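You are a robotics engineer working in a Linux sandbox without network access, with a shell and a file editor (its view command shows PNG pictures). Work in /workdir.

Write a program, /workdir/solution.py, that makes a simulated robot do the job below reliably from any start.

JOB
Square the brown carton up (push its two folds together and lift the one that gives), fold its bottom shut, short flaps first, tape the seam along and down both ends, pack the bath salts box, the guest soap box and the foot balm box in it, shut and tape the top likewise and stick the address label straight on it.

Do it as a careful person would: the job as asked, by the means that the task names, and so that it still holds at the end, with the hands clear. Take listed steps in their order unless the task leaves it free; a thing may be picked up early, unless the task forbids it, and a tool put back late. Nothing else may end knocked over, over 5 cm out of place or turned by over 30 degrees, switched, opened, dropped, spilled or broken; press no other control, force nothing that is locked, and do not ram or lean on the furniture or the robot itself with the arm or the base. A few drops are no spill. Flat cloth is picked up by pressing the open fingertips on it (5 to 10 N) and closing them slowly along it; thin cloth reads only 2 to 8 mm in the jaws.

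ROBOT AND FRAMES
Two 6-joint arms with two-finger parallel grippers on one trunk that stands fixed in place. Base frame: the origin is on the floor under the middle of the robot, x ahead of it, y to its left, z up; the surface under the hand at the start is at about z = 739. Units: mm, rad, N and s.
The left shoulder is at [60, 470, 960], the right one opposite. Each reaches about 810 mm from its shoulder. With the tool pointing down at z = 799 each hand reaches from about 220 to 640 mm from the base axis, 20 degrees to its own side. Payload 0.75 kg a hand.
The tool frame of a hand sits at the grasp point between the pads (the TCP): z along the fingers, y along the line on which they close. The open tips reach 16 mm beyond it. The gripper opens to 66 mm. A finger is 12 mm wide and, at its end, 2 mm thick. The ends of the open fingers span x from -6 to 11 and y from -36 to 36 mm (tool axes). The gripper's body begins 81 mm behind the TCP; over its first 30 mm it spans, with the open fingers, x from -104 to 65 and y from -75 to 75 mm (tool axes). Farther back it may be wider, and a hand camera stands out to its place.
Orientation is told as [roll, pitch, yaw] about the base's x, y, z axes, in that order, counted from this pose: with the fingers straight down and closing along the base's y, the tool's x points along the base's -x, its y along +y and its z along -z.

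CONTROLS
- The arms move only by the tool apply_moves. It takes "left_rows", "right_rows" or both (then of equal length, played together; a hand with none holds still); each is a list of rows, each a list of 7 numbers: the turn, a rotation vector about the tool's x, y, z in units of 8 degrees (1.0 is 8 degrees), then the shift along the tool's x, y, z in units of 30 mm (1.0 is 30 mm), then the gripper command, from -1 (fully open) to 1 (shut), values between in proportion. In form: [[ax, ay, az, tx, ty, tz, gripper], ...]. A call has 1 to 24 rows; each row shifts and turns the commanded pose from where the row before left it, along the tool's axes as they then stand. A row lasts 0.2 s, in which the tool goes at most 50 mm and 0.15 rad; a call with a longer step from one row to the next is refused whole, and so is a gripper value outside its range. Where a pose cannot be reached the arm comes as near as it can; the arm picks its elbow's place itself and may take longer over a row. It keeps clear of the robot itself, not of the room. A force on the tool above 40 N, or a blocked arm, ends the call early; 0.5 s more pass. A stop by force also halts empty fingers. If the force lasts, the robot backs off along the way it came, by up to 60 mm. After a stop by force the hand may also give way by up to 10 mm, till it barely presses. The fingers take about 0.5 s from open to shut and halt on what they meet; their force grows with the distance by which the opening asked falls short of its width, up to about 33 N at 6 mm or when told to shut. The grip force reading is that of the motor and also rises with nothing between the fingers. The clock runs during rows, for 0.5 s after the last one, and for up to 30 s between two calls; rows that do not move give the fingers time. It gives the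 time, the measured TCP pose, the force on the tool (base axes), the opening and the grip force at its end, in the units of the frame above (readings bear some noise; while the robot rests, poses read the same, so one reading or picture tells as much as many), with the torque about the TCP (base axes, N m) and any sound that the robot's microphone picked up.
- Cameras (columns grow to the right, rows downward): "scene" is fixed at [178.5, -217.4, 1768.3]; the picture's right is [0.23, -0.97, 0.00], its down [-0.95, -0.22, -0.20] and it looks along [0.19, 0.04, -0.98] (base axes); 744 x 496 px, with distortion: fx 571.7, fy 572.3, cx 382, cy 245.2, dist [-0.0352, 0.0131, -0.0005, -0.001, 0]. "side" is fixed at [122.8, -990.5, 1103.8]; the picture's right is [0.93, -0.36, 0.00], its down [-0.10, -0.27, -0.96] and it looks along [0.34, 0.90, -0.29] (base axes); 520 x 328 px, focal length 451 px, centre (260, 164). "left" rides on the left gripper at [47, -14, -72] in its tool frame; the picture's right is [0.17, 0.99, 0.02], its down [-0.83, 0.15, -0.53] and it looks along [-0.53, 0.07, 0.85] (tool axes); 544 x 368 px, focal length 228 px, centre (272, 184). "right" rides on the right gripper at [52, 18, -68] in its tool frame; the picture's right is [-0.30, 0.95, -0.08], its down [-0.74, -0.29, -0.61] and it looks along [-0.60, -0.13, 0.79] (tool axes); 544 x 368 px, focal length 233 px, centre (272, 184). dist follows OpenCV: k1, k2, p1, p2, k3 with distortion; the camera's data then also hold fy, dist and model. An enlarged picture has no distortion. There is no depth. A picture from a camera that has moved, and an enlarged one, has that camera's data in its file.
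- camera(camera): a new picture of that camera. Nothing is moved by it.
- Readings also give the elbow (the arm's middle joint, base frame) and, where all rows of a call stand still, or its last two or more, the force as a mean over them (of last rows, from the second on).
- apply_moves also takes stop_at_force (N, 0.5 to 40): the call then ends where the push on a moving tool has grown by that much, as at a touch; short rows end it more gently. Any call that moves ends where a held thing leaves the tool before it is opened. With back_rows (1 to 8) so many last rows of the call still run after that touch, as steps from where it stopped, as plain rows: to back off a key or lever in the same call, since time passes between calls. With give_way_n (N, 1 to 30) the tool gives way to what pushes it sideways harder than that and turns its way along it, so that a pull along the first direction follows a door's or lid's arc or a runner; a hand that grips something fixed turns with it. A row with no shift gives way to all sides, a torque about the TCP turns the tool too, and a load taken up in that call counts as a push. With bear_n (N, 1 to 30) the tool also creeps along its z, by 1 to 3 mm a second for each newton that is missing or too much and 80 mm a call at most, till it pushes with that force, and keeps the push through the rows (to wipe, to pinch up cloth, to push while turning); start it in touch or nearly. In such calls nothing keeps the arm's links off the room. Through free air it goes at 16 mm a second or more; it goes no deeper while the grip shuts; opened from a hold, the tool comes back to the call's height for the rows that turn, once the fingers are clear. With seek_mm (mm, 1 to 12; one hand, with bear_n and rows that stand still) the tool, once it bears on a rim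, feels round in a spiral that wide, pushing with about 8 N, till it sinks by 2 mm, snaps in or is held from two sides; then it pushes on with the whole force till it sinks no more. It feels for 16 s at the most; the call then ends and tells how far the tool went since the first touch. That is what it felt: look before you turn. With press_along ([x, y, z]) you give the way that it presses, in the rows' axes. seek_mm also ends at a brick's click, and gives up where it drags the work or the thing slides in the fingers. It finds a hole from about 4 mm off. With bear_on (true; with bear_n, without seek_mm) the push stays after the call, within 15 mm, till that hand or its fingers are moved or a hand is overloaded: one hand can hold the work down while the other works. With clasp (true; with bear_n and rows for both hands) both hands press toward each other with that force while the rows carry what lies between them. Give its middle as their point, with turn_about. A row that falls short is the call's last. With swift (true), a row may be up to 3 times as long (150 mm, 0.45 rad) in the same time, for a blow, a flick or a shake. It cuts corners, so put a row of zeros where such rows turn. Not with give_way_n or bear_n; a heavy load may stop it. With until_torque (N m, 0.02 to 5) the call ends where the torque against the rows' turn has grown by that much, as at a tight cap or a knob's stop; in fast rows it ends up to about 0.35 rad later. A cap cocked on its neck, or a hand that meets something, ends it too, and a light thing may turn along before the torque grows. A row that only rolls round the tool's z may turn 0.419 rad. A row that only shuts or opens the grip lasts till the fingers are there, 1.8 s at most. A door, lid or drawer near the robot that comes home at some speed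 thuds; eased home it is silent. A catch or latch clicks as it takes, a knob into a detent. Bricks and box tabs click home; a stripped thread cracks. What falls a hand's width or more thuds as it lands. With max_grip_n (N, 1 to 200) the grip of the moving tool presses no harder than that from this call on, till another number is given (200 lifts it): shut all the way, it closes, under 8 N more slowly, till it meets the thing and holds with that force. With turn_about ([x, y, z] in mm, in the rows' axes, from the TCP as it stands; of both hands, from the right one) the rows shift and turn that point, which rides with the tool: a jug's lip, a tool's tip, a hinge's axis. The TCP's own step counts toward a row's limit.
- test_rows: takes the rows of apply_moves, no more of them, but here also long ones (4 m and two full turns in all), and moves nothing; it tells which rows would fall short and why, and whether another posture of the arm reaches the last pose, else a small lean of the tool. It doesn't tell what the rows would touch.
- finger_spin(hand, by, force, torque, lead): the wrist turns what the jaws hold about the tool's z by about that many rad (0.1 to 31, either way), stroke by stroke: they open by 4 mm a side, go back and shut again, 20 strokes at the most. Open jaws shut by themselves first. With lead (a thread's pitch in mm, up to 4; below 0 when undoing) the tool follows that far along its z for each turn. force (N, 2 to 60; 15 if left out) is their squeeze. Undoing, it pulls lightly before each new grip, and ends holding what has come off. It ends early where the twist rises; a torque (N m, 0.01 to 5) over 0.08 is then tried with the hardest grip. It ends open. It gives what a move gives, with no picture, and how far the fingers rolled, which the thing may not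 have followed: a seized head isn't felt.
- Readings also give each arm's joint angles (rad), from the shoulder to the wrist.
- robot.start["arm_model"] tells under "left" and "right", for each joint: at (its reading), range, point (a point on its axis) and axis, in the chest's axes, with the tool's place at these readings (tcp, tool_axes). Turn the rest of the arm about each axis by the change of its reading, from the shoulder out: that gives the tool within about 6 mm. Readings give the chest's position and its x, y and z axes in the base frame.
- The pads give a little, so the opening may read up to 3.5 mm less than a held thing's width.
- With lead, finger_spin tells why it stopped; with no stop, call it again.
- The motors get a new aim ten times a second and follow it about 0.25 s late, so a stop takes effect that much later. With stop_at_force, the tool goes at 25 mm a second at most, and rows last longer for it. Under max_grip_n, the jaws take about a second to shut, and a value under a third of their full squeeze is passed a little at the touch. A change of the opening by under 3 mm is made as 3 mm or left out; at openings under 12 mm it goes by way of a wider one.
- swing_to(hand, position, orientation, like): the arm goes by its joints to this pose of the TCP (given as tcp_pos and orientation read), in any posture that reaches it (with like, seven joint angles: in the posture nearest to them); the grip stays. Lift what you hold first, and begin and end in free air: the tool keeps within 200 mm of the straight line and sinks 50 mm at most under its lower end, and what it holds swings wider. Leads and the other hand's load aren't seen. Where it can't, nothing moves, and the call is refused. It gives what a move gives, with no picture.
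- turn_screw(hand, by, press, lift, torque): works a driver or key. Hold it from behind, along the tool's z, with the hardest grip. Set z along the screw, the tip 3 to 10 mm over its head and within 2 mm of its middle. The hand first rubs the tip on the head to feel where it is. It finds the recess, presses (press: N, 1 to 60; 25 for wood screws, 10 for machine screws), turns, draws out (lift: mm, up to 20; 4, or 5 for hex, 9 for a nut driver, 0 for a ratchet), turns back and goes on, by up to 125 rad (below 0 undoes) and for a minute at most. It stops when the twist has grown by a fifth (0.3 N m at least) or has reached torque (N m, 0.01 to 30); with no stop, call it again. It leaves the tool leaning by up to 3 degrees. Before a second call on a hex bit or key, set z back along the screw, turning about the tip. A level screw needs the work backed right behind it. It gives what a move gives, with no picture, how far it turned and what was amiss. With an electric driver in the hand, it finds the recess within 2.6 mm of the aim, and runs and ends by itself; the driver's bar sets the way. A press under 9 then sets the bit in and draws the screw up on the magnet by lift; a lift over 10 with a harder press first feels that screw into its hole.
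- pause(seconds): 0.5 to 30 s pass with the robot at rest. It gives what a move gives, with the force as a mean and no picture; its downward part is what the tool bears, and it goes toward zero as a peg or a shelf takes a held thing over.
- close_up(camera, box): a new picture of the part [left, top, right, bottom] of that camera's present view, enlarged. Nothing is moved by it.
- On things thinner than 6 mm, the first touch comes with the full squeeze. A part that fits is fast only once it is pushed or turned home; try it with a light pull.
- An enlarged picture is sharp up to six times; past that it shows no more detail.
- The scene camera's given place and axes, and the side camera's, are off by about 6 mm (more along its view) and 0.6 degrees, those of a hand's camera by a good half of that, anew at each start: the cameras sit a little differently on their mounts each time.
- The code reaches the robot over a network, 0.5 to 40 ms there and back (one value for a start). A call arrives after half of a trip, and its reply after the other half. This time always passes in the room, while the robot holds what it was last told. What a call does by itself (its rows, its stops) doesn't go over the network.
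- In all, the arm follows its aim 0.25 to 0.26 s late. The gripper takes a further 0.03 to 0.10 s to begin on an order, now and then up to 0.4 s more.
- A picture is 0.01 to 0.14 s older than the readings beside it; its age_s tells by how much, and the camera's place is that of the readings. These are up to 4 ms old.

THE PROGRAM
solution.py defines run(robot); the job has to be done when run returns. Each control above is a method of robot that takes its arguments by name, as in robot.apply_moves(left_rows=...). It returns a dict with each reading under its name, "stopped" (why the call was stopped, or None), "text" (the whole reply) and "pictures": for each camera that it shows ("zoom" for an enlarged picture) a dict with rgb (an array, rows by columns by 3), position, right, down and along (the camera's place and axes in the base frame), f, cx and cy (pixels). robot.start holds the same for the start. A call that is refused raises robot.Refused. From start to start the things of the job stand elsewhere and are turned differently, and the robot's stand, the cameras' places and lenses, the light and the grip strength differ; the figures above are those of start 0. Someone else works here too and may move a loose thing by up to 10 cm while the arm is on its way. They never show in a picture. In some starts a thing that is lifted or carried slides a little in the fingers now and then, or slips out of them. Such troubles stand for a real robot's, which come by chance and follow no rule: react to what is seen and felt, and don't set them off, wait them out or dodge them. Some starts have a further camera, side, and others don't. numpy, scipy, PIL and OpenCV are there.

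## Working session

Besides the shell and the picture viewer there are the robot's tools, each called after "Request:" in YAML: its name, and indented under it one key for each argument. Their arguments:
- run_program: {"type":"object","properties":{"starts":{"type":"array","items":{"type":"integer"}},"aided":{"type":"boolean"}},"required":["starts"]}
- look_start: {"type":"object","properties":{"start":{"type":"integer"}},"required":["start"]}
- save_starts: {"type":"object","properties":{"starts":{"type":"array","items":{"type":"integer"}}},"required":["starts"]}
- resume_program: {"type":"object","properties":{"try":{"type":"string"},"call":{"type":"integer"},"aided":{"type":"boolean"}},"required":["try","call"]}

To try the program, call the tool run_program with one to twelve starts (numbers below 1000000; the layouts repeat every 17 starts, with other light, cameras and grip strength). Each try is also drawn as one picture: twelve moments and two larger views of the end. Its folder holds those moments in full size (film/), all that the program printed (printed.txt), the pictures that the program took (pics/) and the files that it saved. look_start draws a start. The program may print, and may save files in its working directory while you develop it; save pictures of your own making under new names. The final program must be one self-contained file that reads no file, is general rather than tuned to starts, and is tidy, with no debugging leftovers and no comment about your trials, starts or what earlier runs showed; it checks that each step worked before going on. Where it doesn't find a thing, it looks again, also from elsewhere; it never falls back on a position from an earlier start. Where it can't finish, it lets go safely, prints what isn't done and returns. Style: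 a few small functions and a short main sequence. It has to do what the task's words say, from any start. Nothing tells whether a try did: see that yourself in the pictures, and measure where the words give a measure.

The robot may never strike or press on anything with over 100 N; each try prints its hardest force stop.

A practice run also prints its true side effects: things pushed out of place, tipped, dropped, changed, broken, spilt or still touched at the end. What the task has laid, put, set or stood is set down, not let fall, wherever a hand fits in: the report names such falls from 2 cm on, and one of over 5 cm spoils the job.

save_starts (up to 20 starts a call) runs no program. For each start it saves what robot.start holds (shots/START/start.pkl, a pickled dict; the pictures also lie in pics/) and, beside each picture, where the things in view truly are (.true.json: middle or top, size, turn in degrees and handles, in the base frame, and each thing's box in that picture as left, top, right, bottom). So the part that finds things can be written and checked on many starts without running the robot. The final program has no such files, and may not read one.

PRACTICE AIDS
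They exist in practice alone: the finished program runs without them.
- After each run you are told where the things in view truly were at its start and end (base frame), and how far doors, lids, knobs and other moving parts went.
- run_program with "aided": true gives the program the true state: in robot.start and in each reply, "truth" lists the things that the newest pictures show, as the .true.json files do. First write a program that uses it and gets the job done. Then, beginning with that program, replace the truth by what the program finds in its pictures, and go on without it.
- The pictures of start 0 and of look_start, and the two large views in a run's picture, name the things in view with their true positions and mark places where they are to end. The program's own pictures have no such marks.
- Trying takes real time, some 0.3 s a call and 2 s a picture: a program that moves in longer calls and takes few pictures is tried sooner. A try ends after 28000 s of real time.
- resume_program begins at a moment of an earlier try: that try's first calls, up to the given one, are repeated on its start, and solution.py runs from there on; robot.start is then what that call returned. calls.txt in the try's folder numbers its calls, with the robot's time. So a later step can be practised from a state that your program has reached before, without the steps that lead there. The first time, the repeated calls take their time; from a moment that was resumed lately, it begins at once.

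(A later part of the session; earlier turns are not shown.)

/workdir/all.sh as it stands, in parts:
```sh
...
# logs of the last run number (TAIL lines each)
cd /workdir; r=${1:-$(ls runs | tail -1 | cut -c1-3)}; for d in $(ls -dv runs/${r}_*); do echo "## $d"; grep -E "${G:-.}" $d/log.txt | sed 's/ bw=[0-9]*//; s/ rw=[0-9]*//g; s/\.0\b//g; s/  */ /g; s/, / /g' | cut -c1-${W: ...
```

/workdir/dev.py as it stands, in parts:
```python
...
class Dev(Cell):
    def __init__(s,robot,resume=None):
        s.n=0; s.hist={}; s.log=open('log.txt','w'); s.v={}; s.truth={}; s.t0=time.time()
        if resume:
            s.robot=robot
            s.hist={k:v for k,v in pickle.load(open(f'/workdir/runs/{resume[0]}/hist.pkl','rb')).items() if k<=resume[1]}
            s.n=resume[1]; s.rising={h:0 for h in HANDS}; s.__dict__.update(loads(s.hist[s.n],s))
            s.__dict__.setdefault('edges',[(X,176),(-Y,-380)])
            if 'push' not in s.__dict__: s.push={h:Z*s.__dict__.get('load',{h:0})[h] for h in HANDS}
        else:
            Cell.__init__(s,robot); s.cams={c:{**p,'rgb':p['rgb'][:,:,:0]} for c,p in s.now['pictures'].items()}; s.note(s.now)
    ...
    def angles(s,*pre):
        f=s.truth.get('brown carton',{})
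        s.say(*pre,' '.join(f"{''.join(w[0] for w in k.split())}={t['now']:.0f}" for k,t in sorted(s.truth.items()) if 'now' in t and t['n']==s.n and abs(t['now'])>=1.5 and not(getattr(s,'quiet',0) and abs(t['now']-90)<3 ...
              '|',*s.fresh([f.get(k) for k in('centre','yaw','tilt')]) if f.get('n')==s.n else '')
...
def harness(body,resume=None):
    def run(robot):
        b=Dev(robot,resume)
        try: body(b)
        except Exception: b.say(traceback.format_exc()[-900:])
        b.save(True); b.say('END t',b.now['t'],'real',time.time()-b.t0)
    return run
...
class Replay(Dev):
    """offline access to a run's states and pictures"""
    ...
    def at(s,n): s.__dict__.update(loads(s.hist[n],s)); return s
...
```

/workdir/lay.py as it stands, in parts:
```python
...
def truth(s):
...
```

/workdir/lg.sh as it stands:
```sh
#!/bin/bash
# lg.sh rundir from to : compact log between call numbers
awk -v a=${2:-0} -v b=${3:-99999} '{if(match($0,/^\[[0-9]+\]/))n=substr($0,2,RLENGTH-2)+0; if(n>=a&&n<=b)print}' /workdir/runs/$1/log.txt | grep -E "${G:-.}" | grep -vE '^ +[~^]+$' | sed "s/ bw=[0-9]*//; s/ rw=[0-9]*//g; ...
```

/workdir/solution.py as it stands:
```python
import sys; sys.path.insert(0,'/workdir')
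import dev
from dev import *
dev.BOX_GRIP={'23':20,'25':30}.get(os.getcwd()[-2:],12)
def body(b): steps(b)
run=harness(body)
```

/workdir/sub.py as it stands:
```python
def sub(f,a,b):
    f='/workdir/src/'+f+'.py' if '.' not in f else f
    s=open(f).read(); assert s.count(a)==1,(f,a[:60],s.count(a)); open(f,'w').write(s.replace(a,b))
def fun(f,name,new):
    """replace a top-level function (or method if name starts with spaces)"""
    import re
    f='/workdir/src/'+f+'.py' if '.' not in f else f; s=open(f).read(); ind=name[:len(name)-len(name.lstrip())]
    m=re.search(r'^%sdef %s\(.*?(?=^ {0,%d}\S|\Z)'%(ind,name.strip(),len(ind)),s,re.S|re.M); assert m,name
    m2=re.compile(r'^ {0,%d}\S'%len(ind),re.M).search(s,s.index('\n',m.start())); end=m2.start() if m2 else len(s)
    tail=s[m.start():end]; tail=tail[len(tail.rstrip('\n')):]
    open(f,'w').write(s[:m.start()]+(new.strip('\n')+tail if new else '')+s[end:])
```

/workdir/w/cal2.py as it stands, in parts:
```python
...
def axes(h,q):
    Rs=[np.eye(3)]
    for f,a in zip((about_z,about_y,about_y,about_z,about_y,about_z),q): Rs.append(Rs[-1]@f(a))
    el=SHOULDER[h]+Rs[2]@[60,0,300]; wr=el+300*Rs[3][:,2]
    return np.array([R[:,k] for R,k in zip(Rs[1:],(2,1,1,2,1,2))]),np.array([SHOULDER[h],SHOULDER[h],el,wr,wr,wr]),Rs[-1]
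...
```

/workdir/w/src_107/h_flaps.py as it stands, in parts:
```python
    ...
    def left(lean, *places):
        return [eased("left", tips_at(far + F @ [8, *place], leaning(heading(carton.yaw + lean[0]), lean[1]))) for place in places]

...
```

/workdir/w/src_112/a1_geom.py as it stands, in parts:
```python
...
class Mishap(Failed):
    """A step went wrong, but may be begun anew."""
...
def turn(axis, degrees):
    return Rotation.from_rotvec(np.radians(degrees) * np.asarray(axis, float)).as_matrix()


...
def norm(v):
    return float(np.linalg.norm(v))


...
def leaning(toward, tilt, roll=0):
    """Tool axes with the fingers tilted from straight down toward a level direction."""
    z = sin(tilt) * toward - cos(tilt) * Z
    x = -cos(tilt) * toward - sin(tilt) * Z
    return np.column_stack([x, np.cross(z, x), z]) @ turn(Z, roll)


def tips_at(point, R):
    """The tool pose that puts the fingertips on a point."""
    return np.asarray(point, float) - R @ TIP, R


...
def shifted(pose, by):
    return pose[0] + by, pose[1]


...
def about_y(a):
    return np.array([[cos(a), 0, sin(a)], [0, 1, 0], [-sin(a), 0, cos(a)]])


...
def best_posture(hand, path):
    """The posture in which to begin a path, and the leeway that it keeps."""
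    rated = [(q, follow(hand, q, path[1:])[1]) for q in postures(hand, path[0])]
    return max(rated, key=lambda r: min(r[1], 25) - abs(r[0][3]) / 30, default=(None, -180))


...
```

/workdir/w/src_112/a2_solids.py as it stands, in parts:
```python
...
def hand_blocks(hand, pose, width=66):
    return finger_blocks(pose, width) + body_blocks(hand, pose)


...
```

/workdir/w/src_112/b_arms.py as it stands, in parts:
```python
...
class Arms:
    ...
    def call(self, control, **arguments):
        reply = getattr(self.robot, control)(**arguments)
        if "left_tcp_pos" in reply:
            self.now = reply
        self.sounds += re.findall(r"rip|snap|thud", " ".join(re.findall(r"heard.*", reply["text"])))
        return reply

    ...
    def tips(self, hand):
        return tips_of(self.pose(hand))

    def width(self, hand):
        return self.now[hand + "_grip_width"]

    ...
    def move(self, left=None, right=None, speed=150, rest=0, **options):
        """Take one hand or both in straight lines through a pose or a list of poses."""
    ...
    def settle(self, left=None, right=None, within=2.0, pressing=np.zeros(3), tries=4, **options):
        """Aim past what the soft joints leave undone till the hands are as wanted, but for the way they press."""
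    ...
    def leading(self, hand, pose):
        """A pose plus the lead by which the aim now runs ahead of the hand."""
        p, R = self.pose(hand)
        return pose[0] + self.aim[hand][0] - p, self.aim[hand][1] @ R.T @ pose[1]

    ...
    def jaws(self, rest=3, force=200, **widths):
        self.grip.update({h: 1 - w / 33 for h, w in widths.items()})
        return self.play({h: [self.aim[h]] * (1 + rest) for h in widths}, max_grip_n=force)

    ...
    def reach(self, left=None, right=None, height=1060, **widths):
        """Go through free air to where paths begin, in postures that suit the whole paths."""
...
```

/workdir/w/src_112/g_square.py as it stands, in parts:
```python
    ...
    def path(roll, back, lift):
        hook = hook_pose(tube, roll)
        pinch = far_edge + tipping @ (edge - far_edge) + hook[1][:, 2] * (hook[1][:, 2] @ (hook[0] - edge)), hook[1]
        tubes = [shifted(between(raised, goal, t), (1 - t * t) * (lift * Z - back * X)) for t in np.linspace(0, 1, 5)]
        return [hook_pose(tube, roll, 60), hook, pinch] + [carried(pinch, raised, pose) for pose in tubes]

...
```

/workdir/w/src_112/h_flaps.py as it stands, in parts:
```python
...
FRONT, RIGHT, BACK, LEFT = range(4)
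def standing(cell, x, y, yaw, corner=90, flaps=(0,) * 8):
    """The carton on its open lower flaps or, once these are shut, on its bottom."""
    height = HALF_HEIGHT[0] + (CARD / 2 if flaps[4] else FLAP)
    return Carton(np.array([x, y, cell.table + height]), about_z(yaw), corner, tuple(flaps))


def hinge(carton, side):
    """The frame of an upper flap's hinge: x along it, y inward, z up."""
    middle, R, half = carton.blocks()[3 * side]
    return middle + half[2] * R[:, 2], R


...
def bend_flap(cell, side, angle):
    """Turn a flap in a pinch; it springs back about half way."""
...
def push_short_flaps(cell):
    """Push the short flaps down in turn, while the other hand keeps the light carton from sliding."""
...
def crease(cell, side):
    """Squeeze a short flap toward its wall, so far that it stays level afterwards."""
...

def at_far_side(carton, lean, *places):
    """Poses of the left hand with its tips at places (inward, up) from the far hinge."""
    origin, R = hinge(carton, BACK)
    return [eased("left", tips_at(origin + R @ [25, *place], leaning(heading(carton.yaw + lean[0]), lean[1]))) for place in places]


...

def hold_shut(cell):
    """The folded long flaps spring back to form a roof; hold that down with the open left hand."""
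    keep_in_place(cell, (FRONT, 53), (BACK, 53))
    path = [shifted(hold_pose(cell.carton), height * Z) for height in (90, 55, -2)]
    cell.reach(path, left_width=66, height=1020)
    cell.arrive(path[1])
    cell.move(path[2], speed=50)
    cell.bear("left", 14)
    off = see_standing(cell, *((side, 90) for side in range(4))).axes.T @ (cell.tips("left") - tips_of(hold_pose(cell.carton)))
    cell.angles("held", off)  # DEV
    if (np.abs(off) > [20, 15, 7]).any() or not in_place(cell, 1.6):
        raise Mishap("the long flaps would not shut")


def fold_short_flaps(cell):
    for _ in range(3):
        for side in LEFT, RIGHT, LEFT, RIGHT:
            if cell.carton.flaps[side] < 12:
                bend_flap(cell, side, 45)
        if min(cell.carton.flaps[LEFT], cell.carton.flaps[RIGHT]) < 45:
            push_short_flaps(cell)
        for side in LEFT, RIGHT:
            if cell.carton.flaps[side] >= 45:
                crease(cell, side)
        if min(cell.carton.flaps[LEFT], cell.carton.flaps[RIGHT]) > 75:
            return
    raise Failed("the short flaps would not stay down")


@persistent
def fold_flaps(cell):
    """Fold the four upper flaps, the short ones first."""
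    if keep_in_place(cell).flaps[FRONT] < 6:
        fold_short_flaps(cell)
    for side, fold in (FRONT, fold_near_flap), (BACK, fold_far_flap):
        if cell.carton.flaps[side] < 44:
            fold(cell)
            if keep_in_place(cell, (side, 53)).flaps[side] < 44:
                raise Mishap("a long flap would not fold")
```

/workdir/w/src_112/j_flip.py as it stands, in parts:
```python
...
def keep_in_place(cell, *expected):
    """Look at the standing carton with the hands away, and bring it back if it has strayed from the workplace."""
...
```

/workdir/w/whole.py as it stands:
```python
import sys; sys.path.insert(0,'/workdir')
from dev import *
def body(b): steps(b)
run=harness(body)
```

```bash
cd /workdir && G='.' W=190 ./lg.sh 112_start17 480 530 | head -30; for s in 18 20 24; do echo "# $s"; grep -A14 "] near" runs/112_start$s/log.txt | sed 's/  */ /g' | cut -c1-170 | head -24; done
```

```text
[483] seen [413 -161 -49 90 0 0 0 0] [90] [414 -161 791]
[484] == done 4 pack 
[485] seen [414 -162 -49 90 0 0 0 0] [93] [414 -161 791]
[496] seen [426 -173 -49 90 0 0 0 2] [93] [427 -173 791] | [485 -123 791 -49 90]
[496] seen [426 -173 -49 90 0 0 0 0] [93] [427 -173 791]
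[507] seen [412 -153 -50 90 0 0 0 2] [87] [413 -153 791] | [473 -104 791 -51 90]
[507] seen [412 -153 -50 90 0 0 0 2] [87] [413 -153 791]
[518] seen [422 -163 -49 90 0 0 0 2] [89] [424 -163 791] | [482 -113 791 -50 90]
[518] seen [423 -163 -50 90 0 0 0 2] [93] [424 -163 791]
[529] seen [410 -145 -51 90 0 0 0 2] [94] [411 -145 791] | [471 -96 791 -51 90]
[529] seen [410 -145 -51 90 0 0 0 2] [94] [411 -145 791]
# 18
[225] near [-1.4, -1.5, 10.6] bbf=2 btf=2 | [ 359. -229. 859. -47. 90.]
[229] seen [ 416.8 -178.7 -46.6 87.4 52. 88. 0. 91. ] [94.2] [ 416.5 -178.5 859. ] |
[229] seen [ 416.8 -178.7 -46.6 87.5 0. 88. 0. 91. ] [71.8] [ 416.5 -178.5 859. ] |
[233] bent 45 [18.4 9.4 51.5] bbf=10 fbf=52 | [ 361. -233. 859. -47. 89.]
[234] bent 79.0 [11.5 19.3 55.1] bbf=17 fbf=52 | [ 365. -237. 859. -47. 87.]
[235] bent 106.1 [10.4 57.6 56.5] bbf=50 fbf=52 | [ 369. -238. 858. -47. 83.]
[237] far [20.4 89.6 50.5] bbf=42 btf=6 fbf=53 ftf=-4 | [ 372. -234. 859. -46. 90.]
[240] seen [ 436.7 -178.8 -42.3 87.4 52. 88. 21. 90. ] [88.8] [ 436.5 -178.5 859. ] | [ 383. -234. 859. -42. 90.]
[240] seen [ 436.7 -178.7 -42.3 87.5 52. 88. 0. 90. ] [73.7] [ 436.5 -178.5 859. ] |
[240] ~~~~~~~~^^^
 File "/workdir/src/m_main.py", line 14, in seal
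 fold_flaps(cell)
 ~~~~~~~~~~^^^^^^
 File "/workdir/src/e_cell.py", line 130, in repeated
 return step(cell, *arguments)
# 20
[213] near [-1.0, -2.3, 13.5] bbf=2 btf=3 ftf=-2 | [ 356. -225. 867. -46. 90.]
[217] seen [ 408.1 -177.2 -46.1 88.3 52. 90. 0. 94. ] [95.5] [ 410. -174.5 867. ] | [ 354. -227. 867. -46. 90.]
[217] seen [ 408.3 -177. -46.1 88.1 0. 89. 0. 94. ] [80.2] [ 410. -174.5 867. ] |
[221] bent 45 [19.6 11. 50.1] bbf=11 fbf=52 | [ 352. -230. 867. -46. 90.]
[222] bent 77.9 [12. 20.6 53.8] bbf=17 fbf=52 | [ 356. -234. 867. -46. 88.]
[223] bent 104.1 [ 7.1 39.2 55.7] bbf=37 fbf=52 | [ 362. -236. 866. -46. 83.]
[224] bent 117.3 [ 27.3 126.5 53.6] bbf=22 fbf=52 ftf=2 | [ 360. -238. 867. -45. 90.]
[226] far [27.9 87.8 9.7] bbf=57 btf=19 fbf=78 | [ 393. -198. 867. -50. 92.]
[229] seen [ 397.9 -206.6 -47. 90.5 52. 90. 54. 94. ] [23.9] [ 467. -141.5 866.5] | [ 409. -192. 867. -47. 90.]
[229] seen [ 447.6 -160.4 -52.9 93.9 52. 90. 0. 94. ] [23.8] [ 467. -141.5 866.5] |
[229] seen [ 465.5 -144.8 -47.1 87.3 53. 95. 30. 92. ] [96.6] [ 467. -141.5 866.5] |
[229] seen [ 465.7 -144.6 -47. 87.2 53. 91. 0. 95. ] [74.7] [ 467. -141.5 866.5] |
[229] ~~~~~~~~^^^
 File "/workdir/src/m_main.py", line 14, in seal
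 fold_flaps(cell)
# 24
[223] near [-3.9, -2.9, 7.4] bbf=2 btf=3 | [ 346. -220. 858. -46. 90.]
[227] seen [ 405.3 -169.1 -46.1 87.9 48. 76. 0. 96. ] [88.9] [ 403.5 -169. 858. ] |
[227] seen [ 405.3 -169. -46.2 87.8 0. 76. 0. 96. ] [71.8] [ 403.5 -169. 858. ] |
[232] bent 45 [17.8 14.5 52.8] bbf=10 fbf=52 | [ 343. -226. 858. -47. 89.]
[233] bent 75.4 [12.3 23.2 54.3] bbf=16 fbf=52 | [ 346. -230. 858. -47. 87.]
[234] bent 99.8 [ 8.5 44.6 55.5] bbf=37 fbf=52 | [ 351. -233. 857. -47. 85.]
[235] bent 109.2 [ 9.1 56.7 55.9] bbf=47 fbf=52 | [ 352. -232. 857. -47. 83.]
[237] far [26. 73.1 -9.1] btf=8 fbf=38 lbf=98 | [ 387. -192. 858. -47. 90.]
[240] seen [ 395.5 -183.1 -46.7 84.8 58. 76. 24. 96. ] [24.1] [ 454. -132. 858.] | [ 396. -182. 858. -47. 90.]
[240] seen [ 396.7 -182.3 -46.9 84.7 56. 76. 0. 96. ] [21.5] [ 454. -132. 858.] |
[240] seen [ 454.6 -134. -47.1 87.9 41. 76. 53. 96. ] [89.6] [ 454. -132. 858.] |
[240] seen [ 455.5 -132.9 -46.9 87.9 39. 76. 0. 96. ] [71.1] [ 454. -132. 858.] |
[240] ~~~~~~~~^^^
 File "/workdir/src/m_main.py", line 14, in seal
 fold_flaps(cell)
```

```bash
cd /workdir && export OMP_NUM_THREADS=1
sed -n 1,92p src/a1_geom.py | grep -n "def leaning" -A6; python3 - <<E
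from sub import *
import re
s=open('src/h_flaps.py').read()
a=s.index('def at_far_side'); b=s.index('def hold_shut')
s=s[:a]+'''def end_pinch(carton, side, angle, out=0):
    """The left hand with its jaws across the end of a long flap."""
    R = carton.axes @ turn(X, angle if side == BACK else -angle)
    return tips_at(hinge(carton, side)[0] + R @ [-78 - out, 0, 56], R @ leaning(X, 76))


def turn_long_flap(cell, side, angle):
    """Turn it in a pinch, which does not push the light carton away."""
    begin = cell.carton.flaps[side]
    before, arc = end_pinch(cell.carton, side, begin, 50), [end_pinch(cell.carton, side, a) for a in np.linspace(begin, angle, 7)]
    cell.reach([before] + arc, left_width=44 - begin / 3, height=1020)
    cell.settle(before)
    cell.move(cell.leading("left", arc[0]), speed=80)
    cell.jaws(left=0)
    cell.trace = lambda i: [hinge(cell.carton, side)[1].T @ (cell.tips("left") - hinge(cell.carton, side)[0]), cell.width("left")]  # DEV
    cell.move([shifted(pose, -angle / 14 * Z) for pose in arc], speed=80)


def fold_long_flap(cell, side):
    """The left hand turns it most of the way, then the right one presses it down till it has taken the fold."""
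    carton, (origin, R) = cell.carton, hinge(cell.carton, side)
    press = [tips_at(origin + 20 * carton.axes[:, 0] + R @ [0, *place], leaning(carton.axes[:, 1], 5))
             for place in ((44, 105), (54, 50), (54, 18), (54, -3), (54, 30), (44, 55), (44, 105))]
    cell.reach(right=press, right_width=66, height=1020)
    turn_long_flap(cell, side, 70)
    cell.move(right=press[1:3], speed=80)
    cell.angles("taken")  # DEV
    cell.jaws(left=14)
    cell.move(end_pinch(carton, side, 70, 55), speed=80)
    cell.angles("out")  # DEV
    cell.move(right=press[3], speed=50, rest=30)
    cell.angles("pressed", cell.now["right_force"])  # DEV
    cell.move(right=press[4:], speed=80)


def spread_long_flaps(cell):
    """Long flaps that lean in by a few degrees bar the short ones' way."""
    for side in FRONT, BACK:
        turn_long_flap(cell, side, -14)
        cell.call("pause", seconds=5)
        cell.jaws(left=44)
        cell.move(end_pinch(cell.carton, side, 0, 55), speed=80)
        keep_in_place(cell)


'''+s[b:]
open('src/h_flaps.py','w').write(s)
sub('h_flaps','''    for side, fold in (FRONT, fold_near_flap), (BACK, fold_far_flap):
        if cell.carton.flaps[side] < 44:
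            fold(cell)
''','''    for side in FRONT, BACK:
        if cell.carton.flaps[side] < 44:
            fold_long_flap(cell, side)
''')
fun('h_flaps','fold_short_flaps','''def fold_short_flaps(cell):
    for side in LEFT, RIGHT:
        if cell.carton.flaps[side] < 12:
            bend_flap(cell, side, 45)
        if cell.carton.flaps[side] < 12:
            spread_long_flaps(cell)
            raise Mishap("a short flap would not bend")
    if min(cell.carton.flaps[LEFT], cell.carton.flaps[RIGHT]) < 45:
        push_short_flaps(cell)
    for side in LEFT, RIGHT:
        if cell.carton.flaps[side] >= 45:
            crease(cell, side)
    if min(cell.carton.flaps[LEFT], cell.carton.flaps[RIGHT]) < 75:
        raise Mishap("the short flaps would not stay down")
''')
E
grep -n "seen.* 9[0-9]\. *0\. *[89][0-9]\. \]\|seen.* 8[0-9]\. *0\. *[89][0-9]\. \]" runs/112_start27/log.txt | cut -c1-100; grep -n "near\|held" runs/112_start27/log.txt | cut -c1-60
```

```text
65:def leaning(toward, tilt, roll=0):
66-    """Tool axes with the fingers tilted from straight down toward a level direction."""
67-    z = sin(tilt) * toward - cos(tilt) * Z
68-    x = -cos(tilt) * toward - sin(tilt) * Z
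69-    return np.column_stack([x, np.cross(z, x), z]) @ turn(Z, roll)
70-
71-
43:[205] seen [ 401.5 -171.7  -48.9   86.9    0.    93.     0.    91. ] [88.5] [ 402. -174.  857.]  
44:[205] seen [ 401.4 -171.7  -48.9   86.8    0.    86.     0.    91. ] [89.2] [ 402. -174.  857.]  
46:[216] seen [ 404.8 -170.   -49.3   88.    51.    98.     0.    84. ] [94.4] [ 406.5 -171.5  857. 
47:[216] seen [ 404.8 -169.5  -49.3   87.6    0.    91.     0.    85. ] [79.6] [ 406.5 -171.5  857. 
53:[227] seen [ 439.  -149.9  -52.2   88.4   44.    98.     0.    84. ] [67.1] [ 439.5 -152.   857. 
103:[499] seen [ 398.8 -167.4  -53.1   91.9    0.    90.     0.    94. ] [87.7] [ 399.5 -169.5  783.
104:[499] seen [ 398.7 -167.3  -53.1   91.9    0.    84.     0.    94. ] [90.8] [ 399.5 -169.5  783.
106:[512] seen [ 400.2 -168.2  -53.8   92.2   52.    84.     0.    94. ] [90.] [ 401. -170.  783.]  
107:[512] seen [ 400.3 -167.8  -53.8   91.9    0.    86.     0.    95. ] [77.5] [ 401. -170.  783.] 
113:[525] seen [ 422.  -155.5  -64.3   92.4   46.    84.     0.    94. ] [79.3] [ 422.5 -158.   783.
15:[118] held [ -293.  -1249.6    63.6] bw=126 lbf=2 lw=54 r
37:[186] STOP ['stopped in row 1 (right hand): the held thin
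41:[199] STOP ['stopped in row 1 (right hand): the held thin
45:[212] near [-5.0, -3.3, 9.3] btf=4 ftf=-2 | [ 346. -220. 
59:[244] held [-2.2 -3.7  1.6]  |
82:[326] STOP ['stopped in row 7 (left hand): the held thing
98:[482] STOP ['stopped in row 1 (right hand): the held thin
105:[508] near [-8.9, -7.3, 15.1]  | [ 461. -122.  783.  -54
120:[544] held [ 0.9 -5.   2.5]  |
```

```bash
cd /workdir && export OMP_NUM_THREADS=1; cp w/whole.py solution.py; python3 dry.py 0 4 11 15 | cut -c1-400
cat >> dev.py <<'E'
def multi(*cases):
    """cases: (rundir, call, body); picks the one whose recorded time matches"""
    def run(robot):
        d,n,body=min(cases,key=lambda c:(lambda r:abs(r.now['t']-robot.start['t'])+norm(np.subtract(r.now['right_tcp_pos'],robot.start.get('right_tcp_pos',r.now['right_tcp_pos']))))(Replay(c[0]).at(c[1])))
        harness(body,(d,n))(robot)
    return run
E
cat > rm.py <<'E'
"""rm.py 'code' dir:call ... : solution.py that resumes at any of these moments"""
import sys
open('/workdir/solution.py','w').write("import sys; sys.path.insert(0,'/workdir')\nfrom dev import *\ndef body(b):\n    b.quiet=1; b.tracing=0\n    %s\nrun=multi(%s)\n"%(sys.argv[1],','.join("('%s',%s,body)"%tuple(a.split(':')) for a in sys.argv[2:])))
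E
python3 rm.py 'b.tracing=1; [(fold_long_flap(b,s),keep_in_place(b,(s,53))) for s in (FRONT,BACK)]; hold_shut(b)' 112_start27:205 112_start27:499; cat solution.py; sed -n '204,206p;499,500p' runs/112_start27/calls.txt | cut -c1-100
```

```text
0: t=962 calls=610 left trunk 13 pick_box:40<move_box:79; left trunk 11 turn_long_flap:157<fold_long_flap:170; left trunk 11 turn_long_flap:161<fold_long_flap:170; left trunk 7 fold_long_flap:173<fold_flaps:228; left trunk 6 fold_long_flap:174<fold_flaps:228; left feeder -1 lay_strip:202<tape_seam:221; left feeder 1 lay_strip:203<tape_seam:221; left feeder -1 lift_left_hand:183<tape_seam:224 
4: t=879 calls=554 left trunk 10 turn_long_flap:157<fold_long_flap:170; left trunk 12 turn_long_flap:161<fold_long_flap:170; left trunk 5 fold_long_flap:173<fold_flaps:228; left trunk 8 fold_long_flap:174<fold_flaps:228 
11: t=901 calls=560 left trunk 13 turn_long_flap:156<fold_long_flap:170; left trunk -2 turn_long_flap:157<fold_long_flap:170; left trunk 8 turn_long_flap:158<fold_long_flap:170; left trunk 3 turn_long_flap:161<fold_long_flap:170; left trunk -1 fold_long_flap:173<fold_flaps:228; left trunk -2 fold_long_flap:174<fold_flaps:228; left j2 -1 lay_strip:203<tape_seam:221; left j2 -0 lift_left_hand:183<ta
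15: t=872 calls=549 left trunk 14 carry:18<turn_over:109; left trunk 10 carry:22<turn_over:109; left trunk 11 carry:24<turn_over:109; left trunk 9 carry:25<turn_over:109; left trunk 15 turn_over:110<body:3; left trunk 9 turn_long_flap:156<fold_long_flap:170; left trunk -4 turn_long_flap:157<fold_long_flap:170; left trunk 4 turn_long_flap:158<fold_long_flap:170; left trunk 12 turn_long_flap:159<fol
import sys; sys.path.insert(0,'/workdir')
from dev import *
def body(b):
    b.quiet=1; b.tracing=0
    b.tracing=1; [(fold_long_flap(b,s),keep_in_place(b,(s,53))) for s in (FRONT,BACK)]; hold_shut(b)
run=multi(('112_start27',205,body),('112_start27',499,body))
204 391.1 s swing_to
205 391.1 s close_up
206 397.1 s apply_moves
499 984.0 s close_up
500 989.8 s apply_moves
```

```bash
cd /workdir && export OMP_NUM_THREADS=1; python3 - <<E
from dev import *
def ep(carton,side,angle,out,T,roll=0):
    R = carton.axes @ turn(X, angle if side == BACK else -angle)
    return tips_at(hinge(carton, side)[0] + R @ [-77 - out, 0, 52+out/3], R @ leaning(X, T,roll))
class C: table=732
for T in 76,70,64,58:
  for up in 0,1:
    o=[]
    for pl in (415,-165,-48),(385,-185,-58),(375,-195,-46),(425,-150,-56):
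      c=standing(C,*pl,90,(0,)*4+(90*up,)*4)
      for side in 0,2:
        P=[ep(c,side,0,45,T)]+[ep(c,side,a,0,T) for a in (0,-14,20,45,70)]+[ep(c,side,70,45,T)]
        o.append('%3.0f/%3.0f'%(best_posture('left',P)[1],min(gap(hand_blocks('left',p,20),TRUNK) for p in P)))
    print(T,up,*o)
E
```

```text
76 0  15/ 71  13/ 65  12/ 73  10/ 62  18/ 49  15/ 40  12/ 90  11/ 78
76 1  21/ 14  19/  1  20/ 17  20/  3  17/ -5  16/ -6  22/ 38  21/ 14
70 0   7/ 81   3/ 66   2/ 86  -0/ 62  10/ 59   6/ 39   3/106   1/ 80
70 1  14/ 32  13/  7  11/ 26  10/  8  16/  7  15/ -9  12/ 46  12/ 15
64 0  -3/ 93  -7/ 66  -8/ 97 -10/ 63   1/ 69  -2/ 42  -7/116  -8/ 83
64 1   5/ 42   3/ 12   1/ 34   0/ 13   7/ 16   5/-10   3/ 53   2/ 19
58 0 -10/105  -6/ 65  -6/ 95  -6/ 63  -8/ 76  -4/ 45  -6/120  -5/ 85
58 1  -4/ 50  -7/ 16  -8/ 39 -10/ 17  -1/ 26  -4/-10  -7/ 63  -8/ 24
```

```bash
cd /workdir && export OMP_NUM_THREADS=1; python3 - <<E
from dev import *
def ep(carton,side,angle,out,T,roll=0):
    R = carton.axes @ turn(X, angle if side == BACK else -angle)
    return tips_at(hinge(carton, side)[0] + R @ [-77 - out, 0, 56]+out/4*Z, carton.axes@about_y(angle/16)@carton.axes.T@R @ leaning(X, T,roll))
class C: table=732
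for T in 110,102,94,86,78,72,66:
  for up in 0,1:
    o=[]
    for pl in (415,-165,-48),(385,-185,-58),(368,-190,-53),(425,-150,-56):
      c=standing(C,*pl,90,(0,)*4+(90*up,)*4)
      for side in 0,2:
        P=[ep(c,side,0,45,T)]+[ep(c,side,a,0,T) for a in (0,-14,20,45,64)]+[ep(c,side,64,45,T)]
        o.append('%3.0f/%3.0f'%(best_posture('left',P)[1],min(gap(hand_blocks('left',p,20),TRUNK) for p in P)))
    print(T,up,*o)
E
```

```text
110 0  18/ 12  25/ 51  21/ 12  24/ 71  18/ 12  25/ 33  23/ 12  25/100
110 1   7/-53  13/ 34  10/-52  12/ 57   7/-63  13/ 13  12/-40  13/ 71
102 0  23/ 41  30/ 64  26/ 41  29/ 66  23/ 33  30/ 53  28/ 41  30/ 95
102 1  12/-33  19/ 22  15/-33  18/ 34  12/-33  19/ 10  17/-18  18/ 62
94 0  26/ 59  33/ 79  30/ 55  32/ 84  27/ 42  33/ 70  32/ 66  34/ 91
94 1  16/ -9  22/ 18  19/ -8  22/ 33  17/-11  22/ 12  21/ -2  23/ 49
86 0  27/ 72  28/ 88  24/ 71  24/ 88  27/ 54  27/ 70  26/ 75  26/ 99
86 1  20/  8  23/ 23  23/ 14  23/ 31  20/ -3  23/ 15  24/ 21  25/ 44
78 0  16/ 87  16/ 89  12/ 86  13/ 88  15/ 69  15/ 69  13/ 97  13/104
78 1  23/ 29  23/ 30  21/ 17  23/ 30  23/  7  23/  9  23/ 37  24/ 43
72 0   7/ 97   6/ 89   3/ 92   3/ 89   6/ 81   6/ 68   4/108   4/109
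72 1  15/ 30  16/ 33  12/ 25  13/ 35  14/ 15  16/ 11  14/ 45  14/ 44
66 0  -2/105  -3/ 87  -7/ 97  -7/ 88  -3/ 85  -4/ 71  -6/116  -6/110
66 1   5/ 41   7/ 39   3/ 33   3/ 31   5/ 25   6/ 11   4/ 52   5/ 48
```

```bash
cd /workdir && export OMP_NUM_THREADS=1; python3 - <<E
from sub import *
fun('h_flaps','end_pinch','''def end_pinch(carton, side, angle, out=0):
    """The left hand with its jaws across the end of a long flap."""
    R = turn(X, angle if side == BACK else -angle)
    tips = hinge(carton, side)[0] + carton.axes @ (R @ [-77, 0, 55] + [-out, 0, out / 4])
    return tips_at(tips, carton.axes @ about_y(angle / 16) @ R @ leaning(X, 76))
''')
sub('h_flaps','turn_long_flap(cell, side, 70)','turn_long_flap(cell, side, 66)')
sub('h_flaps','end_pinch(carton, side, 70, 55)','end_pinch(carton, side, 66, 50)')
sub('h_flaps','end_pinch(cell.carton, side, 0, 55)','end_pinch(cell.carton, side, 0, 50)')
E
cp solution.py w/keep.py; cp w/whole.py solution.py; python3 dry.py 11 15 | cut -c1-600; cp w/keep.py solution.py
```

```text
11: t=900 calls=560 left trunk 8 turn_long_flap:158<fold_long_flap:171; left trunk 16 fold_long_flap:174<fold_flaps:229; left j2 -1 lay_strip:203<tape_seam:221; left j2 -0 lift_left_hand:183<tape_seam:224 
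15: t=871 calls=549 left trunk 14 carry:18<turn_over:109; left trunk 10 carry:22<turn_over:109; left trunk 11 carry:24<turn_over:109; left trunk 9 carry:25<turn_over:109; left trunk 15 turn_over:110<body:3; left trunk 7 turn_long_flap:158<fold_long_flap:171; left trunk 6 turn_long_flap:159<fold_long_flap:171; left trunk 13 turn_long_flap:160<fold_long_flap:171; left trunk 15 fold_long_flap:174<fold_flaps:229 
```

Request:
resume_program:
  try: "112_start27"
  call: 205
  aided: true

```text
start 27: the program ran to its end; ended at 486 s after 49 calls; force stops 0; side effects: gift carton back bottom is still touched; gift carton front bottom is still touched; picture: runs/113_start27/film.png
truly, at the start (base frame, mm): brown carton middle [427.0, -240.0, 732.0], turned -96.0 degrees; bath salts box middle [400.0, -50.0, 750.0], turned -159.0 degrees; brown carton inside top [382.0, -235.0, 809.0], turned -96.0 degrees; guest soap box middle [377.0, 179.0, 745.0], turned -82.0 degrees; foot balm box middle [347.0, 63.0, 748.0], turned 11.0 degrees; address label middle [553.0, -10.0, 806.0], turned -91.0 degrees; brown carton back bottom flap middle [322.0, -379.0, 741.0], turned to 0.0 degrees (shut 90.0, open 0.0); brown carton back wall middle [410.0, -389.0, 741.0], turned to 178.0 degrees (shut 90.0, open 0.0); brown carton front bottom flap middle [338.0, -230.0, 732.0], turned to 0.0 degrees (shut 90.0, open 0.0); brown carton left bottom flap middle [346.0, -196.0, 739.0], turned to 0.0 degrees (shut 90.0, open 0.0); brown carton left wall middle [430.0, -205.0, 739.0], turned to 2.0 degrees (shut 90.0, open 0.0); brown carton right bottom flap middle [322.0, -415.0, 735.0], turned to -0.0 degrees (shut 90.0, open 0.0); brown carton right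 wall middle [406.0, -424.0, 735.0], turned to 2.0 degrees (shut 90.0, open 0.0); brown carton back top flap middle [498.0, -399.0, 741.0], turned to 0.0 degrees (shut 90.0, open 0.0); brown carton front top flap middle [515.0, -250.0, 732.0], turned to 0.0 degrees (shut 90.0, open 0.0); brown carton left top flap middle [515.0, -215.0, 739.0], turned to 0.0 degrees (shut 90.0, open 0.0)
truly, at the end (base frame, mm): brown carton middle [342.0, -222.0, 857.0], turned -49.0 degrees; bath salts box middle [481.0, 240.0, 750.0], turned -89.0 degrees; brown carton inside top [400.0, -171.0, 901.0], turned -49.0 degrees; guest soap box middle [377.0, 179.0, 745.0], turned -82.0 degrees; foot balm box middle [384.0, 278.0, 748.0], turned 1.0 degrees; address label middle [553.0, -10.0, 806.0], turned -91.0 degrees; brown carton left bottom flap middle [352.0, -118.0, 903.0], turned to 90.4 degrees (shut 90.0, open 0.0); brown carton left wall middle [328.0, -88.0, 857.0], turned to 88.3 degrees (shut 90.0, open 0.0); brown carton front bottom flap middle [371.0, -196.0, 907.0], turned to 90.3 degrees (shut 90.0, open 0.0); brown carton back bottom flap middle [432.0, -149.0, 907.0], turned to 90.4 degrees (shut 90.0, open 0.0); brown carton back wall middle [460.0, -124.0, 857.0], turned to 91.7 degrees (shut 90.0, open 0.0); brown carton left top flap middle [328.0, -88.0, 772.0], turned to -0.1 degrees (shut 90.0, open 0.0); brown carton right bottom flap middle [450.0, -228.0, 903.0], turned to 90.8 degrees (shut 90.0, open 0.0); brown carton front top flap middle [342.0, -221.0, 768.0], turned to 0.5 degrees (shut 90.0, open 0.0); brown carton back top flap middle [460.0, -124.0, 768.0], turned to 1.3 degrees (shut 90.0, open 0.0); brown carton right wall middle [475.0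, -257.0, 857.0], turned to 88.3 degrees (shut 90.0, open 0.0)
truly, parts that move: brown carton back bottom flap turns from 90 (shut) to 0 (open) degrees: 0 at the start, -4 to 90.4 on the way, 90.4 at the end; brown carton back wall turns from 90 (shut) to 0 (open) degrees: 178 at the start, 45 to 178 on the way, 91.7 at the end; brown carton front bottom flap turns from 90 (shut) to 0 (open) degrees: 0 at the start, -0.1 to 90.3 on the way, 90.3 at the end; brown carton left bottom flap turns from 90 (shut) to 0 (open) degrees: 0 at the start, -0.5 to 152.1 on the way, 90.4 at the end; brown carton left wall turns from 90 (shut) to 0 (open) degrees: 2 at the start, 2 to 135 on the way, 88.3 at the end; brown carton right bottom flap turns from 90 (shut) to 0 (open) degrees: -0 at the start, -0.3 to 151.6 on the way, 90.8 at the end; brown carton right wall turns from 90 (shut) to 0 (open) degrees: 2 at the start, 2 to 135 on the way, 88.3 at the end; brown carton back top flap turns from 90 (shut) to 0 (open) degrees: 0 at the start, 0 to 4.2 on the way, 1.3 at the end
```

```bash
cd /workdir && G='.' W=150 ./lg.sh 113_start27 205 260
```

```text
[211] [-76 -0 52] 2 | [342 -223 858 -48 90]
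[212] [-77 9 51] 2 fbf=9
[213] [-77 20 52] 2 fbf=17 | [344 -221 859 -49 91]
[214] [-76 29 47] 2 fbf=28
[215] [-77 35 39] 2 fbf=40 | [342 -222 857 -50 90]
[216] [-77 43 32] 2 fbf=52
[217] [-77 47 22] 2 fbf=63
[218] taken fbf=69
[220] out fbf=75 ftf=3 | [338 -223 857 -49 90]
[222] pressed [-0 1 11] ftf=3
[226] seen [401 -170 -49 87 48 95 0 88] [81] [401 -174 857] | [341 -222 857 -49 90]
[226] seen [400 -171 -49 87 0 94 0 85] [72] [401 -174 857]
[232] [76 -0 55] 2 fbf=52
[233] [76 8 55] 2 bbf=8 fbf=52
[234] [76 17 53] 2 bbf=18 fbf=52
[235] [75 28 48] 2 bbf=29 fbf=52
[236] [75 37 42] 2 bbf=40 fbf=52
[237] [76 45 34] 2 bbf=52 fbf=52
[238] [76 51 24] 2 bbf=63 fbf=52
[239] taken bbf=69 btf=4 fbf=52 | [344 -220 857 -49 90]
[241] out bbf=74 btf=2 fbf=52
[243] pressed [0 1 12] btf=4 fbf=52 | [347 -217 857 -50 90]
[247] seen [398 -171 -48 88 51 95 53 88] [77] [400 -173 857] | [341 -222 857 -49 90]
[247] seen [401 -169 -49 87 47 95 0 88] [59] [400 -173 857]
[248] seen [398 -171 -48 88 51 95 53 88] [78] [400 -173 857]
[248] seen [398 -171 -48 88 51 95 53 88] [78] [400 -173 857]
[254] seen [400 -170 -49 87 90 90 90 90] [77] [401 -173 857]
[254] seen [399 -170 -48 87 66 95 81 88] [77] [401 -173 857]
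[254] held [-2 -7 1]
[254] END t 486 real 98
```

```bash
cd /workdir && export OMP_NUM_THREADS=1; python3 w/g3.py 112 2>&1 | cut -c1-200; G='.' W=170 ./lg.sh 112_start22 680 730 | head -20; ls runs/112_start22/p07* | xargs -n1 basename | tr '\n' ' '; cat w/v.py
```

```text
112 17 299 bot   1/  1   5/  6   4/ -0   5/ -2 ..5   5/ -5 [0. 4.] [0. 4.] -0 [1.0, 1.0, 1.0]
112 19 296 bot   2/  2   6/  2   6/  5   4/  4 ..5   5/  5 [3. 5.] [ 0. -1.] 1 [1.0, 1.0, 1.0]
112 19 613 top   4/ -1   5/  0   4/  3   1/-15 ..5   2/-23 [3. 5.] [0. 0.] 1 [1.0, 1.0, 1.0]
112 21 305 bot   1/ -0   3/ -5   2/ -8   3/-10 ..5   4/ -9 [-1. -2.] [0. 4.] 0 [1.0, 1.0, 1.0]
112 22 285 bot   1/ -6   5/ -7   5/ -6   3/-13 ..7   5/-19 [3. 4.] [0. 0.] 0 [1.0, 1.0, 0.7]
112 22 354 bot   2/ -5   4/ -5   4/ -5   3/-12 ..5   5/-12 [3. 4.] [0. 0.] -0 [1.0, 1.0, 1.0]
112 22 641 top   5/ -4   5/ -9   3/-13   4/-27 ..7   5/-36 [3. 4.] [0. 0.] 0 [1.0, 0.0, 1.0]
112 23 287 bot  -0/ -6   5/ -2   5/ -1   4/ -2 ..5   5/ -4 [ 3. -7.] [-0. -0.] -1 [1.0, 1.0, 1.0]
112 25 287 bot   0/  2   4/  1   4/ -0   3/ -3 ..5   3/ -3 [1. 6.] [ 0. -0.] 0 [1.0, 1.0, 1.0]
112 25 586 top   2/  2   3/  2   4/ -0   3/ -1 ..5   4/  1 [0. 5.] [0. 0.] 1 [1.0, 1.0, 1.0]
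112 27 264 bot   1/  0   7/  3   6/  2   5/ -4 ..5   6/ -2 [ 2. -0.] [0. 0.] 0 [1.0, 1.0, 1.0]
112 27 564 top   2/ -2   5/  0   2/ -2   2/ -8 ..5   4/-18 [ 2. -2.] [0. 0.] 0 [1.0, 1.0, 1.0]
112 28 360 bot   1/  2   4/  4   3/ -4   4/ -5 ..5   5/ -6 [7. 0.] [-0.  6.] -1 [1.0, 1.0, 1.0]
112 32 310 bot   1/ -3   6/ -0   5/ -6   6/-13 ..5   6/-10 [4. 4.] [-0.  7.] -1 [1.0, 1.0, 1.0]
[685] seen [398 -175 -48 92 46 90 45 90] [84] [403 -174 786]
[685] seen [398 -175 -48 92 90 90 90 90] [86] [403 -174 786]
[691] seen [398 -175 -48 92 90 90 90 90] [86] [403 -174 786]
[691] seen [398 -175 -48 93 46 90 44 90] [83] [403 -174 786]
[691] held [-0 -1 2]
[694] gun (array([1 -2 0]) np.float64(-0461181251389738)) [75]
[701] thud' 'stopped in row 20 (right hand): the held thing left the tool; the commanded pose is now the measured one
[701] MISHAP shut_and_tape dev.Mishap: a thing slipped out of the fingers ['shut_and_tape' 'tape_seam' 'reach' 'play']
[710] seen [398 -175 -48 92 47 90 45 90] [84] [403 -174 786]
[710] seen [398 -175 -48 92 90 90 90 90] [86] [403 -174 786]
[716] seen [399 -175 -48 92 90 90 90 90] [87] [403 -174 786]
[716] seen [398 -175 -48 93 46 90 44 90] [84] [403 -174 786]
[716] held [-0 -1 2]
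[727] e '')
 File "/workdir/src/m_main.py" line 15 in seal
 shut_and_tape(cell)
 File "/workdir/src/e_cell.py" line 130 in repeated
 return step(cell *arguments)
 File "/workdir/src/m_main.py" line 8 in shut_and_tape
 tape_seam(cell)
p0710.pkl p0716.pkl p0717.pkl p0718.pkl p0720.pkl p0723.pkl p0726.pkl """usage: v.py rundir n1 n2 ... : show saved pictures (no args: list)"""
import sys; sys.path[:0]=['/workdir']
from dev import *
r=Replay(sys.argv[1]); ns=[int(a) for a in sys.argv[2:]]
if not ns: print(r.pics); sys.exit()
ims=[]
for n in ns:
    n=r.pics[n] if n<0 else n
    im=pickle.load(open(f'{r.d}/p{n:04d}.pkl','rb'))['rgb'][...,::-1].copy(); cv2.putText(im,str(n),(5,25),0,0.9,(0,0,255),2); ims.append(im)
W=int(os.environ.get('W',440)); sheet(ims,min(len(ims),int(os.environ.get('C',3))),W,int(W*max(i.shape[0]/i.shape[1] for i in ims)))
```

```bash
cd /workdir && export OMP_NUM_THREADS=1; C=3 W=400 python3 w/v.py 112_start22 717 718 720 723 726; python3 - <<E
from dev import *
r=Replay('112_start22')
for n in (699,700,701,702,710,717,726):
    r.at(n); t=r.truth['red tape gun']; print(n,t['n'],t['centre'],t.get('yaw'),t.get('tilt'),t['handles'],r.tips('right'),r.width('right'))
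print(r.gun_home[0],r.edges)
E
sed -n 1,60p src/c3_find.py | head -5; grep -n "def find_gun" -B14 -A40 src/c3_find.py
```

```text
699 699 [514.0, -594.0, 916.0] -49.0 56 [[467.0, -566.0, 994.0]] [ 481.6 -589.2  949.4] 21.8
700 700 [548.0, -522.0, 1039.0] -44.0 68 [[496.0, -490.0, 1111.0]] [ 511.6 -510.3 1065.5] 21.8
701 700 [548.0, -522.0, 1039.0] -44.0 68 [[496.0, -490.0, 1111.0]] [ 535.9 -425.8 1068.9] 0.0
702 700 [548.0, -522.0, 1039.0] -44.0 68 [[496.0, -490.0, 1111.0]] [ 535.9 -425.8 1068.9] 0.0
710 700 [548.0, -522.0, 1039.0] -44.0 68 [[496.0, -490.0, 1111.0]] [ 287.8 -740.4 1018.5] 65.9
717 700 [548.0, -522.0, 1039.0] -44.0 68 [[496.0, -490.0, 1111.0]] [ 287.8 -740.3 1018.5] 65.9
726 700 [548.0, -522.0, 1039.0] -44.0 68 [[496.0, -490.0, 1111.0]] [ 388.6 -200.3 1038.1] 65.9
[ 481.9 -555.   759.6] [(array([ 1. , -0.1,  0. ]), np.int64(300)), (array([-0.1, -1. ,  0. ]), np.int64(-481))]


# ---------------------------------------------------------------- finding the things

def patches(view, mask, height, smooth=3):
106-
107-
108-def refind_gun(view, gun):
109-    """The tape gun that lies about where it lay, by its red handle and hub."""
110-    def pose(x):
111-        return np.r_[x[:2], gun[0][2]], about_z(x[2])
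112-
113-    mask = view.mask(RED)
114-    x, seen = fit(lambda x: [(view, view.pose, gun_blocks(pose(x))[:1] + disc(pose(x), ROLL, 37, 23, 25, 9), mask)],
115-                  [*gun[0][:2], bearing(gun[1][:, 0])], [20, 20, 10], (12, 5), step=4)
116-    refind_gun.dbg = x, seen  # DEV
117-    return pose(x) if seen[0] > 0.45 else None
118-
119-
120:def find_gun(view, table):
121-    """The pose of the tape gun as it lies on its side: x runs from the handle to the roller."""
122-    mask = view.mask(RED)
123-    hubs = [p for p in patches(view, mask, table + 53) if abs(p[1] - 74) < 14 and abs(p[2] - 74) < 20]
124-    handles = [p for p in patches(view, mask, table + 29) if 70 < p[1] < 160 and 18 < p[2] < 55]
125-    for hub, handle in itertools.product(hubs, handles):
126-        R = about_z(handle[3] + 180 * (heading(handle[3]) @ (hub[0] - handle[0]) < 0))
127-        if gun := refind_gun(view, (hub[0] - R @ ROLL - 24 * Z, R)):
128-            return gun
129-
130-
131-def label_block(pose):
132-    return block(*pose, [-57, -38, -0.2], [57, 38, 0.2])
133-
134-
135-def refind_label(view, label):
136-    """The label where it about lies; a part of its outline will do."""
137-    mask, height = filled(view, pale(view), 5), label[0][2]
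138-    x, seen = fit(lambda x: [(view, view.pose, [label_block((np.r_[x[:2], height], about_z(x[2])))], mask)],
139-                  [*label[0][:2], bearing(label[1][:, 0])], [10, 10, 5], (6, 3), step=3)
140-    refind_label.dbg = seen  # DEV
141-    return (np.r_[x[:2], height], about_z(wrap(x[2], 180))) if seen[0] > 0.3 else None
142-
143-
144-def find_label(view, height):
145-    """The pose of the address label at a height: x runs along it, away from the robot."""
146-    for middle, length, width, yaw, fill in patches(view, filled(view, pale(view), 5), height, 5):
147-        if abs(length - 114) < 14 and abs(width - 76) < 12 and fill > 0.8:
148-            label = np.r_[middle[:2], height], about_z(wrap(yaw, 180))
149-            return refind_label(view, label) or label
150-
151-
152-def find_leaflet(view, table):
153-    """The standing leaflet as blocks: its foot is the nearest long line with table before it and white behind."""
154-    green, white, rated = view.mask(GREEN), view.mask(WHITE[:4] + (0.5,)) & ~view.mask(GREEN), []
155-    for yaw in range(-36, 37, 3):
156-        grid = np.mgrid[480:900:4, -900:500:10, table:table + 1].T[0] @ about_z(yaw).T
157-        before, behind = (sample(m, view.pixels(grid + d * heading(yaw))) for m, d in ((green, -8), (white, 8)))
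158-        score = ndimage.uniform_filter1d(before * behind, 42, axis=0, mode="constant") - np.arange(grid.shape[1]) / 400
159-        rated.append((score.max(), grid.reshape(-1, 3)[score.argmax()], about_z(yaw)))
160-    score, *foot = max(rated, key=lambda r: r[0])
```

View /workdir/w/a.png

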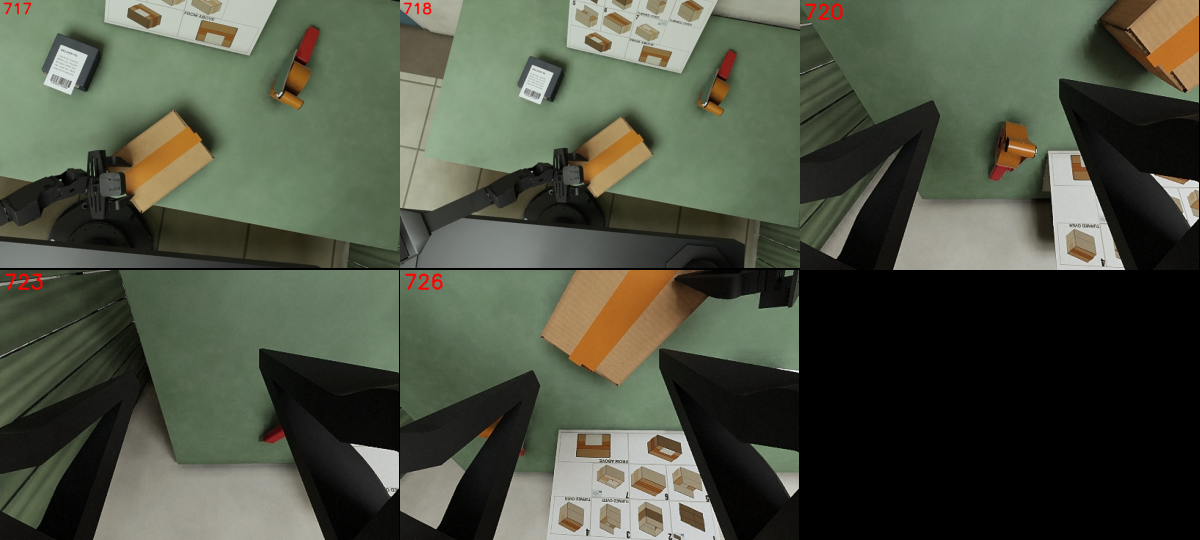

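```bash
cd /workdir && export OMP_NUM_THREADS=1; python3 - <<E
from dev import *
for d in sorted(glob.glob('runs/09[7]_*')+glob.glob('runs/1*')):
    if not os.path.exists(d+'/hist.pkl'): continue
    L=open(d+'/log.txt').read(); r=None
    for m in re.finditer(r'\[(\d+)\] STOP (.*\((left|right) hand\): the held thing left.*)',L):
        r=r or Replay('/workdir/'+d); n=int(m[1]); h=m[3]; r.at(n-1)
        if r.grip[h]!=1: continue
        w=r.width(h); r.at(n); f=re.search(r'\[%d\] MISHAP.*\[(.*)\]'%n,L)
        z=r.tips(h)[2]-r.table; p=[p for p in r.pics if p>n]
        if p: r.at(p[0])
        print(d[5:],n,h,'w',w,'z %.0f'%z,'thud' in m[2],f and f[1].replace("'",'')[:50],[(k[-8:-4],t.get('tilt')) for k,t in r.truth.items() if ('box' in k or 'gun' in k) and t.get('tilt',0)>10])
E
```

```text
097_start19 75 left w 46.2 z 111 False None []
097_start19 92 left w 46.6 z 84 False None []
097_start19 106 left w 47.0 z 104 False None []
097_start19 123 left w 46.2 z 119 False None []
097_start19 137 left w 47.4 z 97 False None []
103_start18 64 left w 48.4 z 36 True None []
103_start26 591 right w 22.0 z 129 False None []
107_start26 374 right w 48.6 z 127 False pack_box, pick_box, move, move, play []
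107_start27 69 left w 57.0 z 19 False move_box, pick_box, move, move, play []
107_start32 76 right w 21.8 z 86 False move_gun, pick_gun, move, move, play []
107_start32 384 right w 52.0 z 217 True pack_box, reach, play []
111_start18 74 right w 21.8 z 98 False move_gun, pick_gun, move, move, play []
111_start19 378 right w 54.0 z 135 False pack_box, pick_box, move, move, play []
111_start22 59 right w 21.8 z 152 False move_gun, put_gun, arrive, move, move, play []
111_start27 67 left w 57.4 z 22 False move_box, pick_box, move, move, play []
112_start21 474 right w 55.4 z 122 False pack_box, pick_box, move, move, play []
112_start22 701 right w 21.8 z 338 True shut_and_tape, tape_seam, reach, play [('tape', 68)]
112_start24 67 right w 22.0 z 95 False move_gun, pick_gun, move, move, play []
112_start25 55 right w 22.1 z 122 False move_gun, pick_gun, move, move, play []
112_start25 385 left w 36.3 z 124 False move_box, pick_box, move, move, play []
112_start27 326 left w 50.2 z 121 False move_box, pick_box, move, move, play []
```

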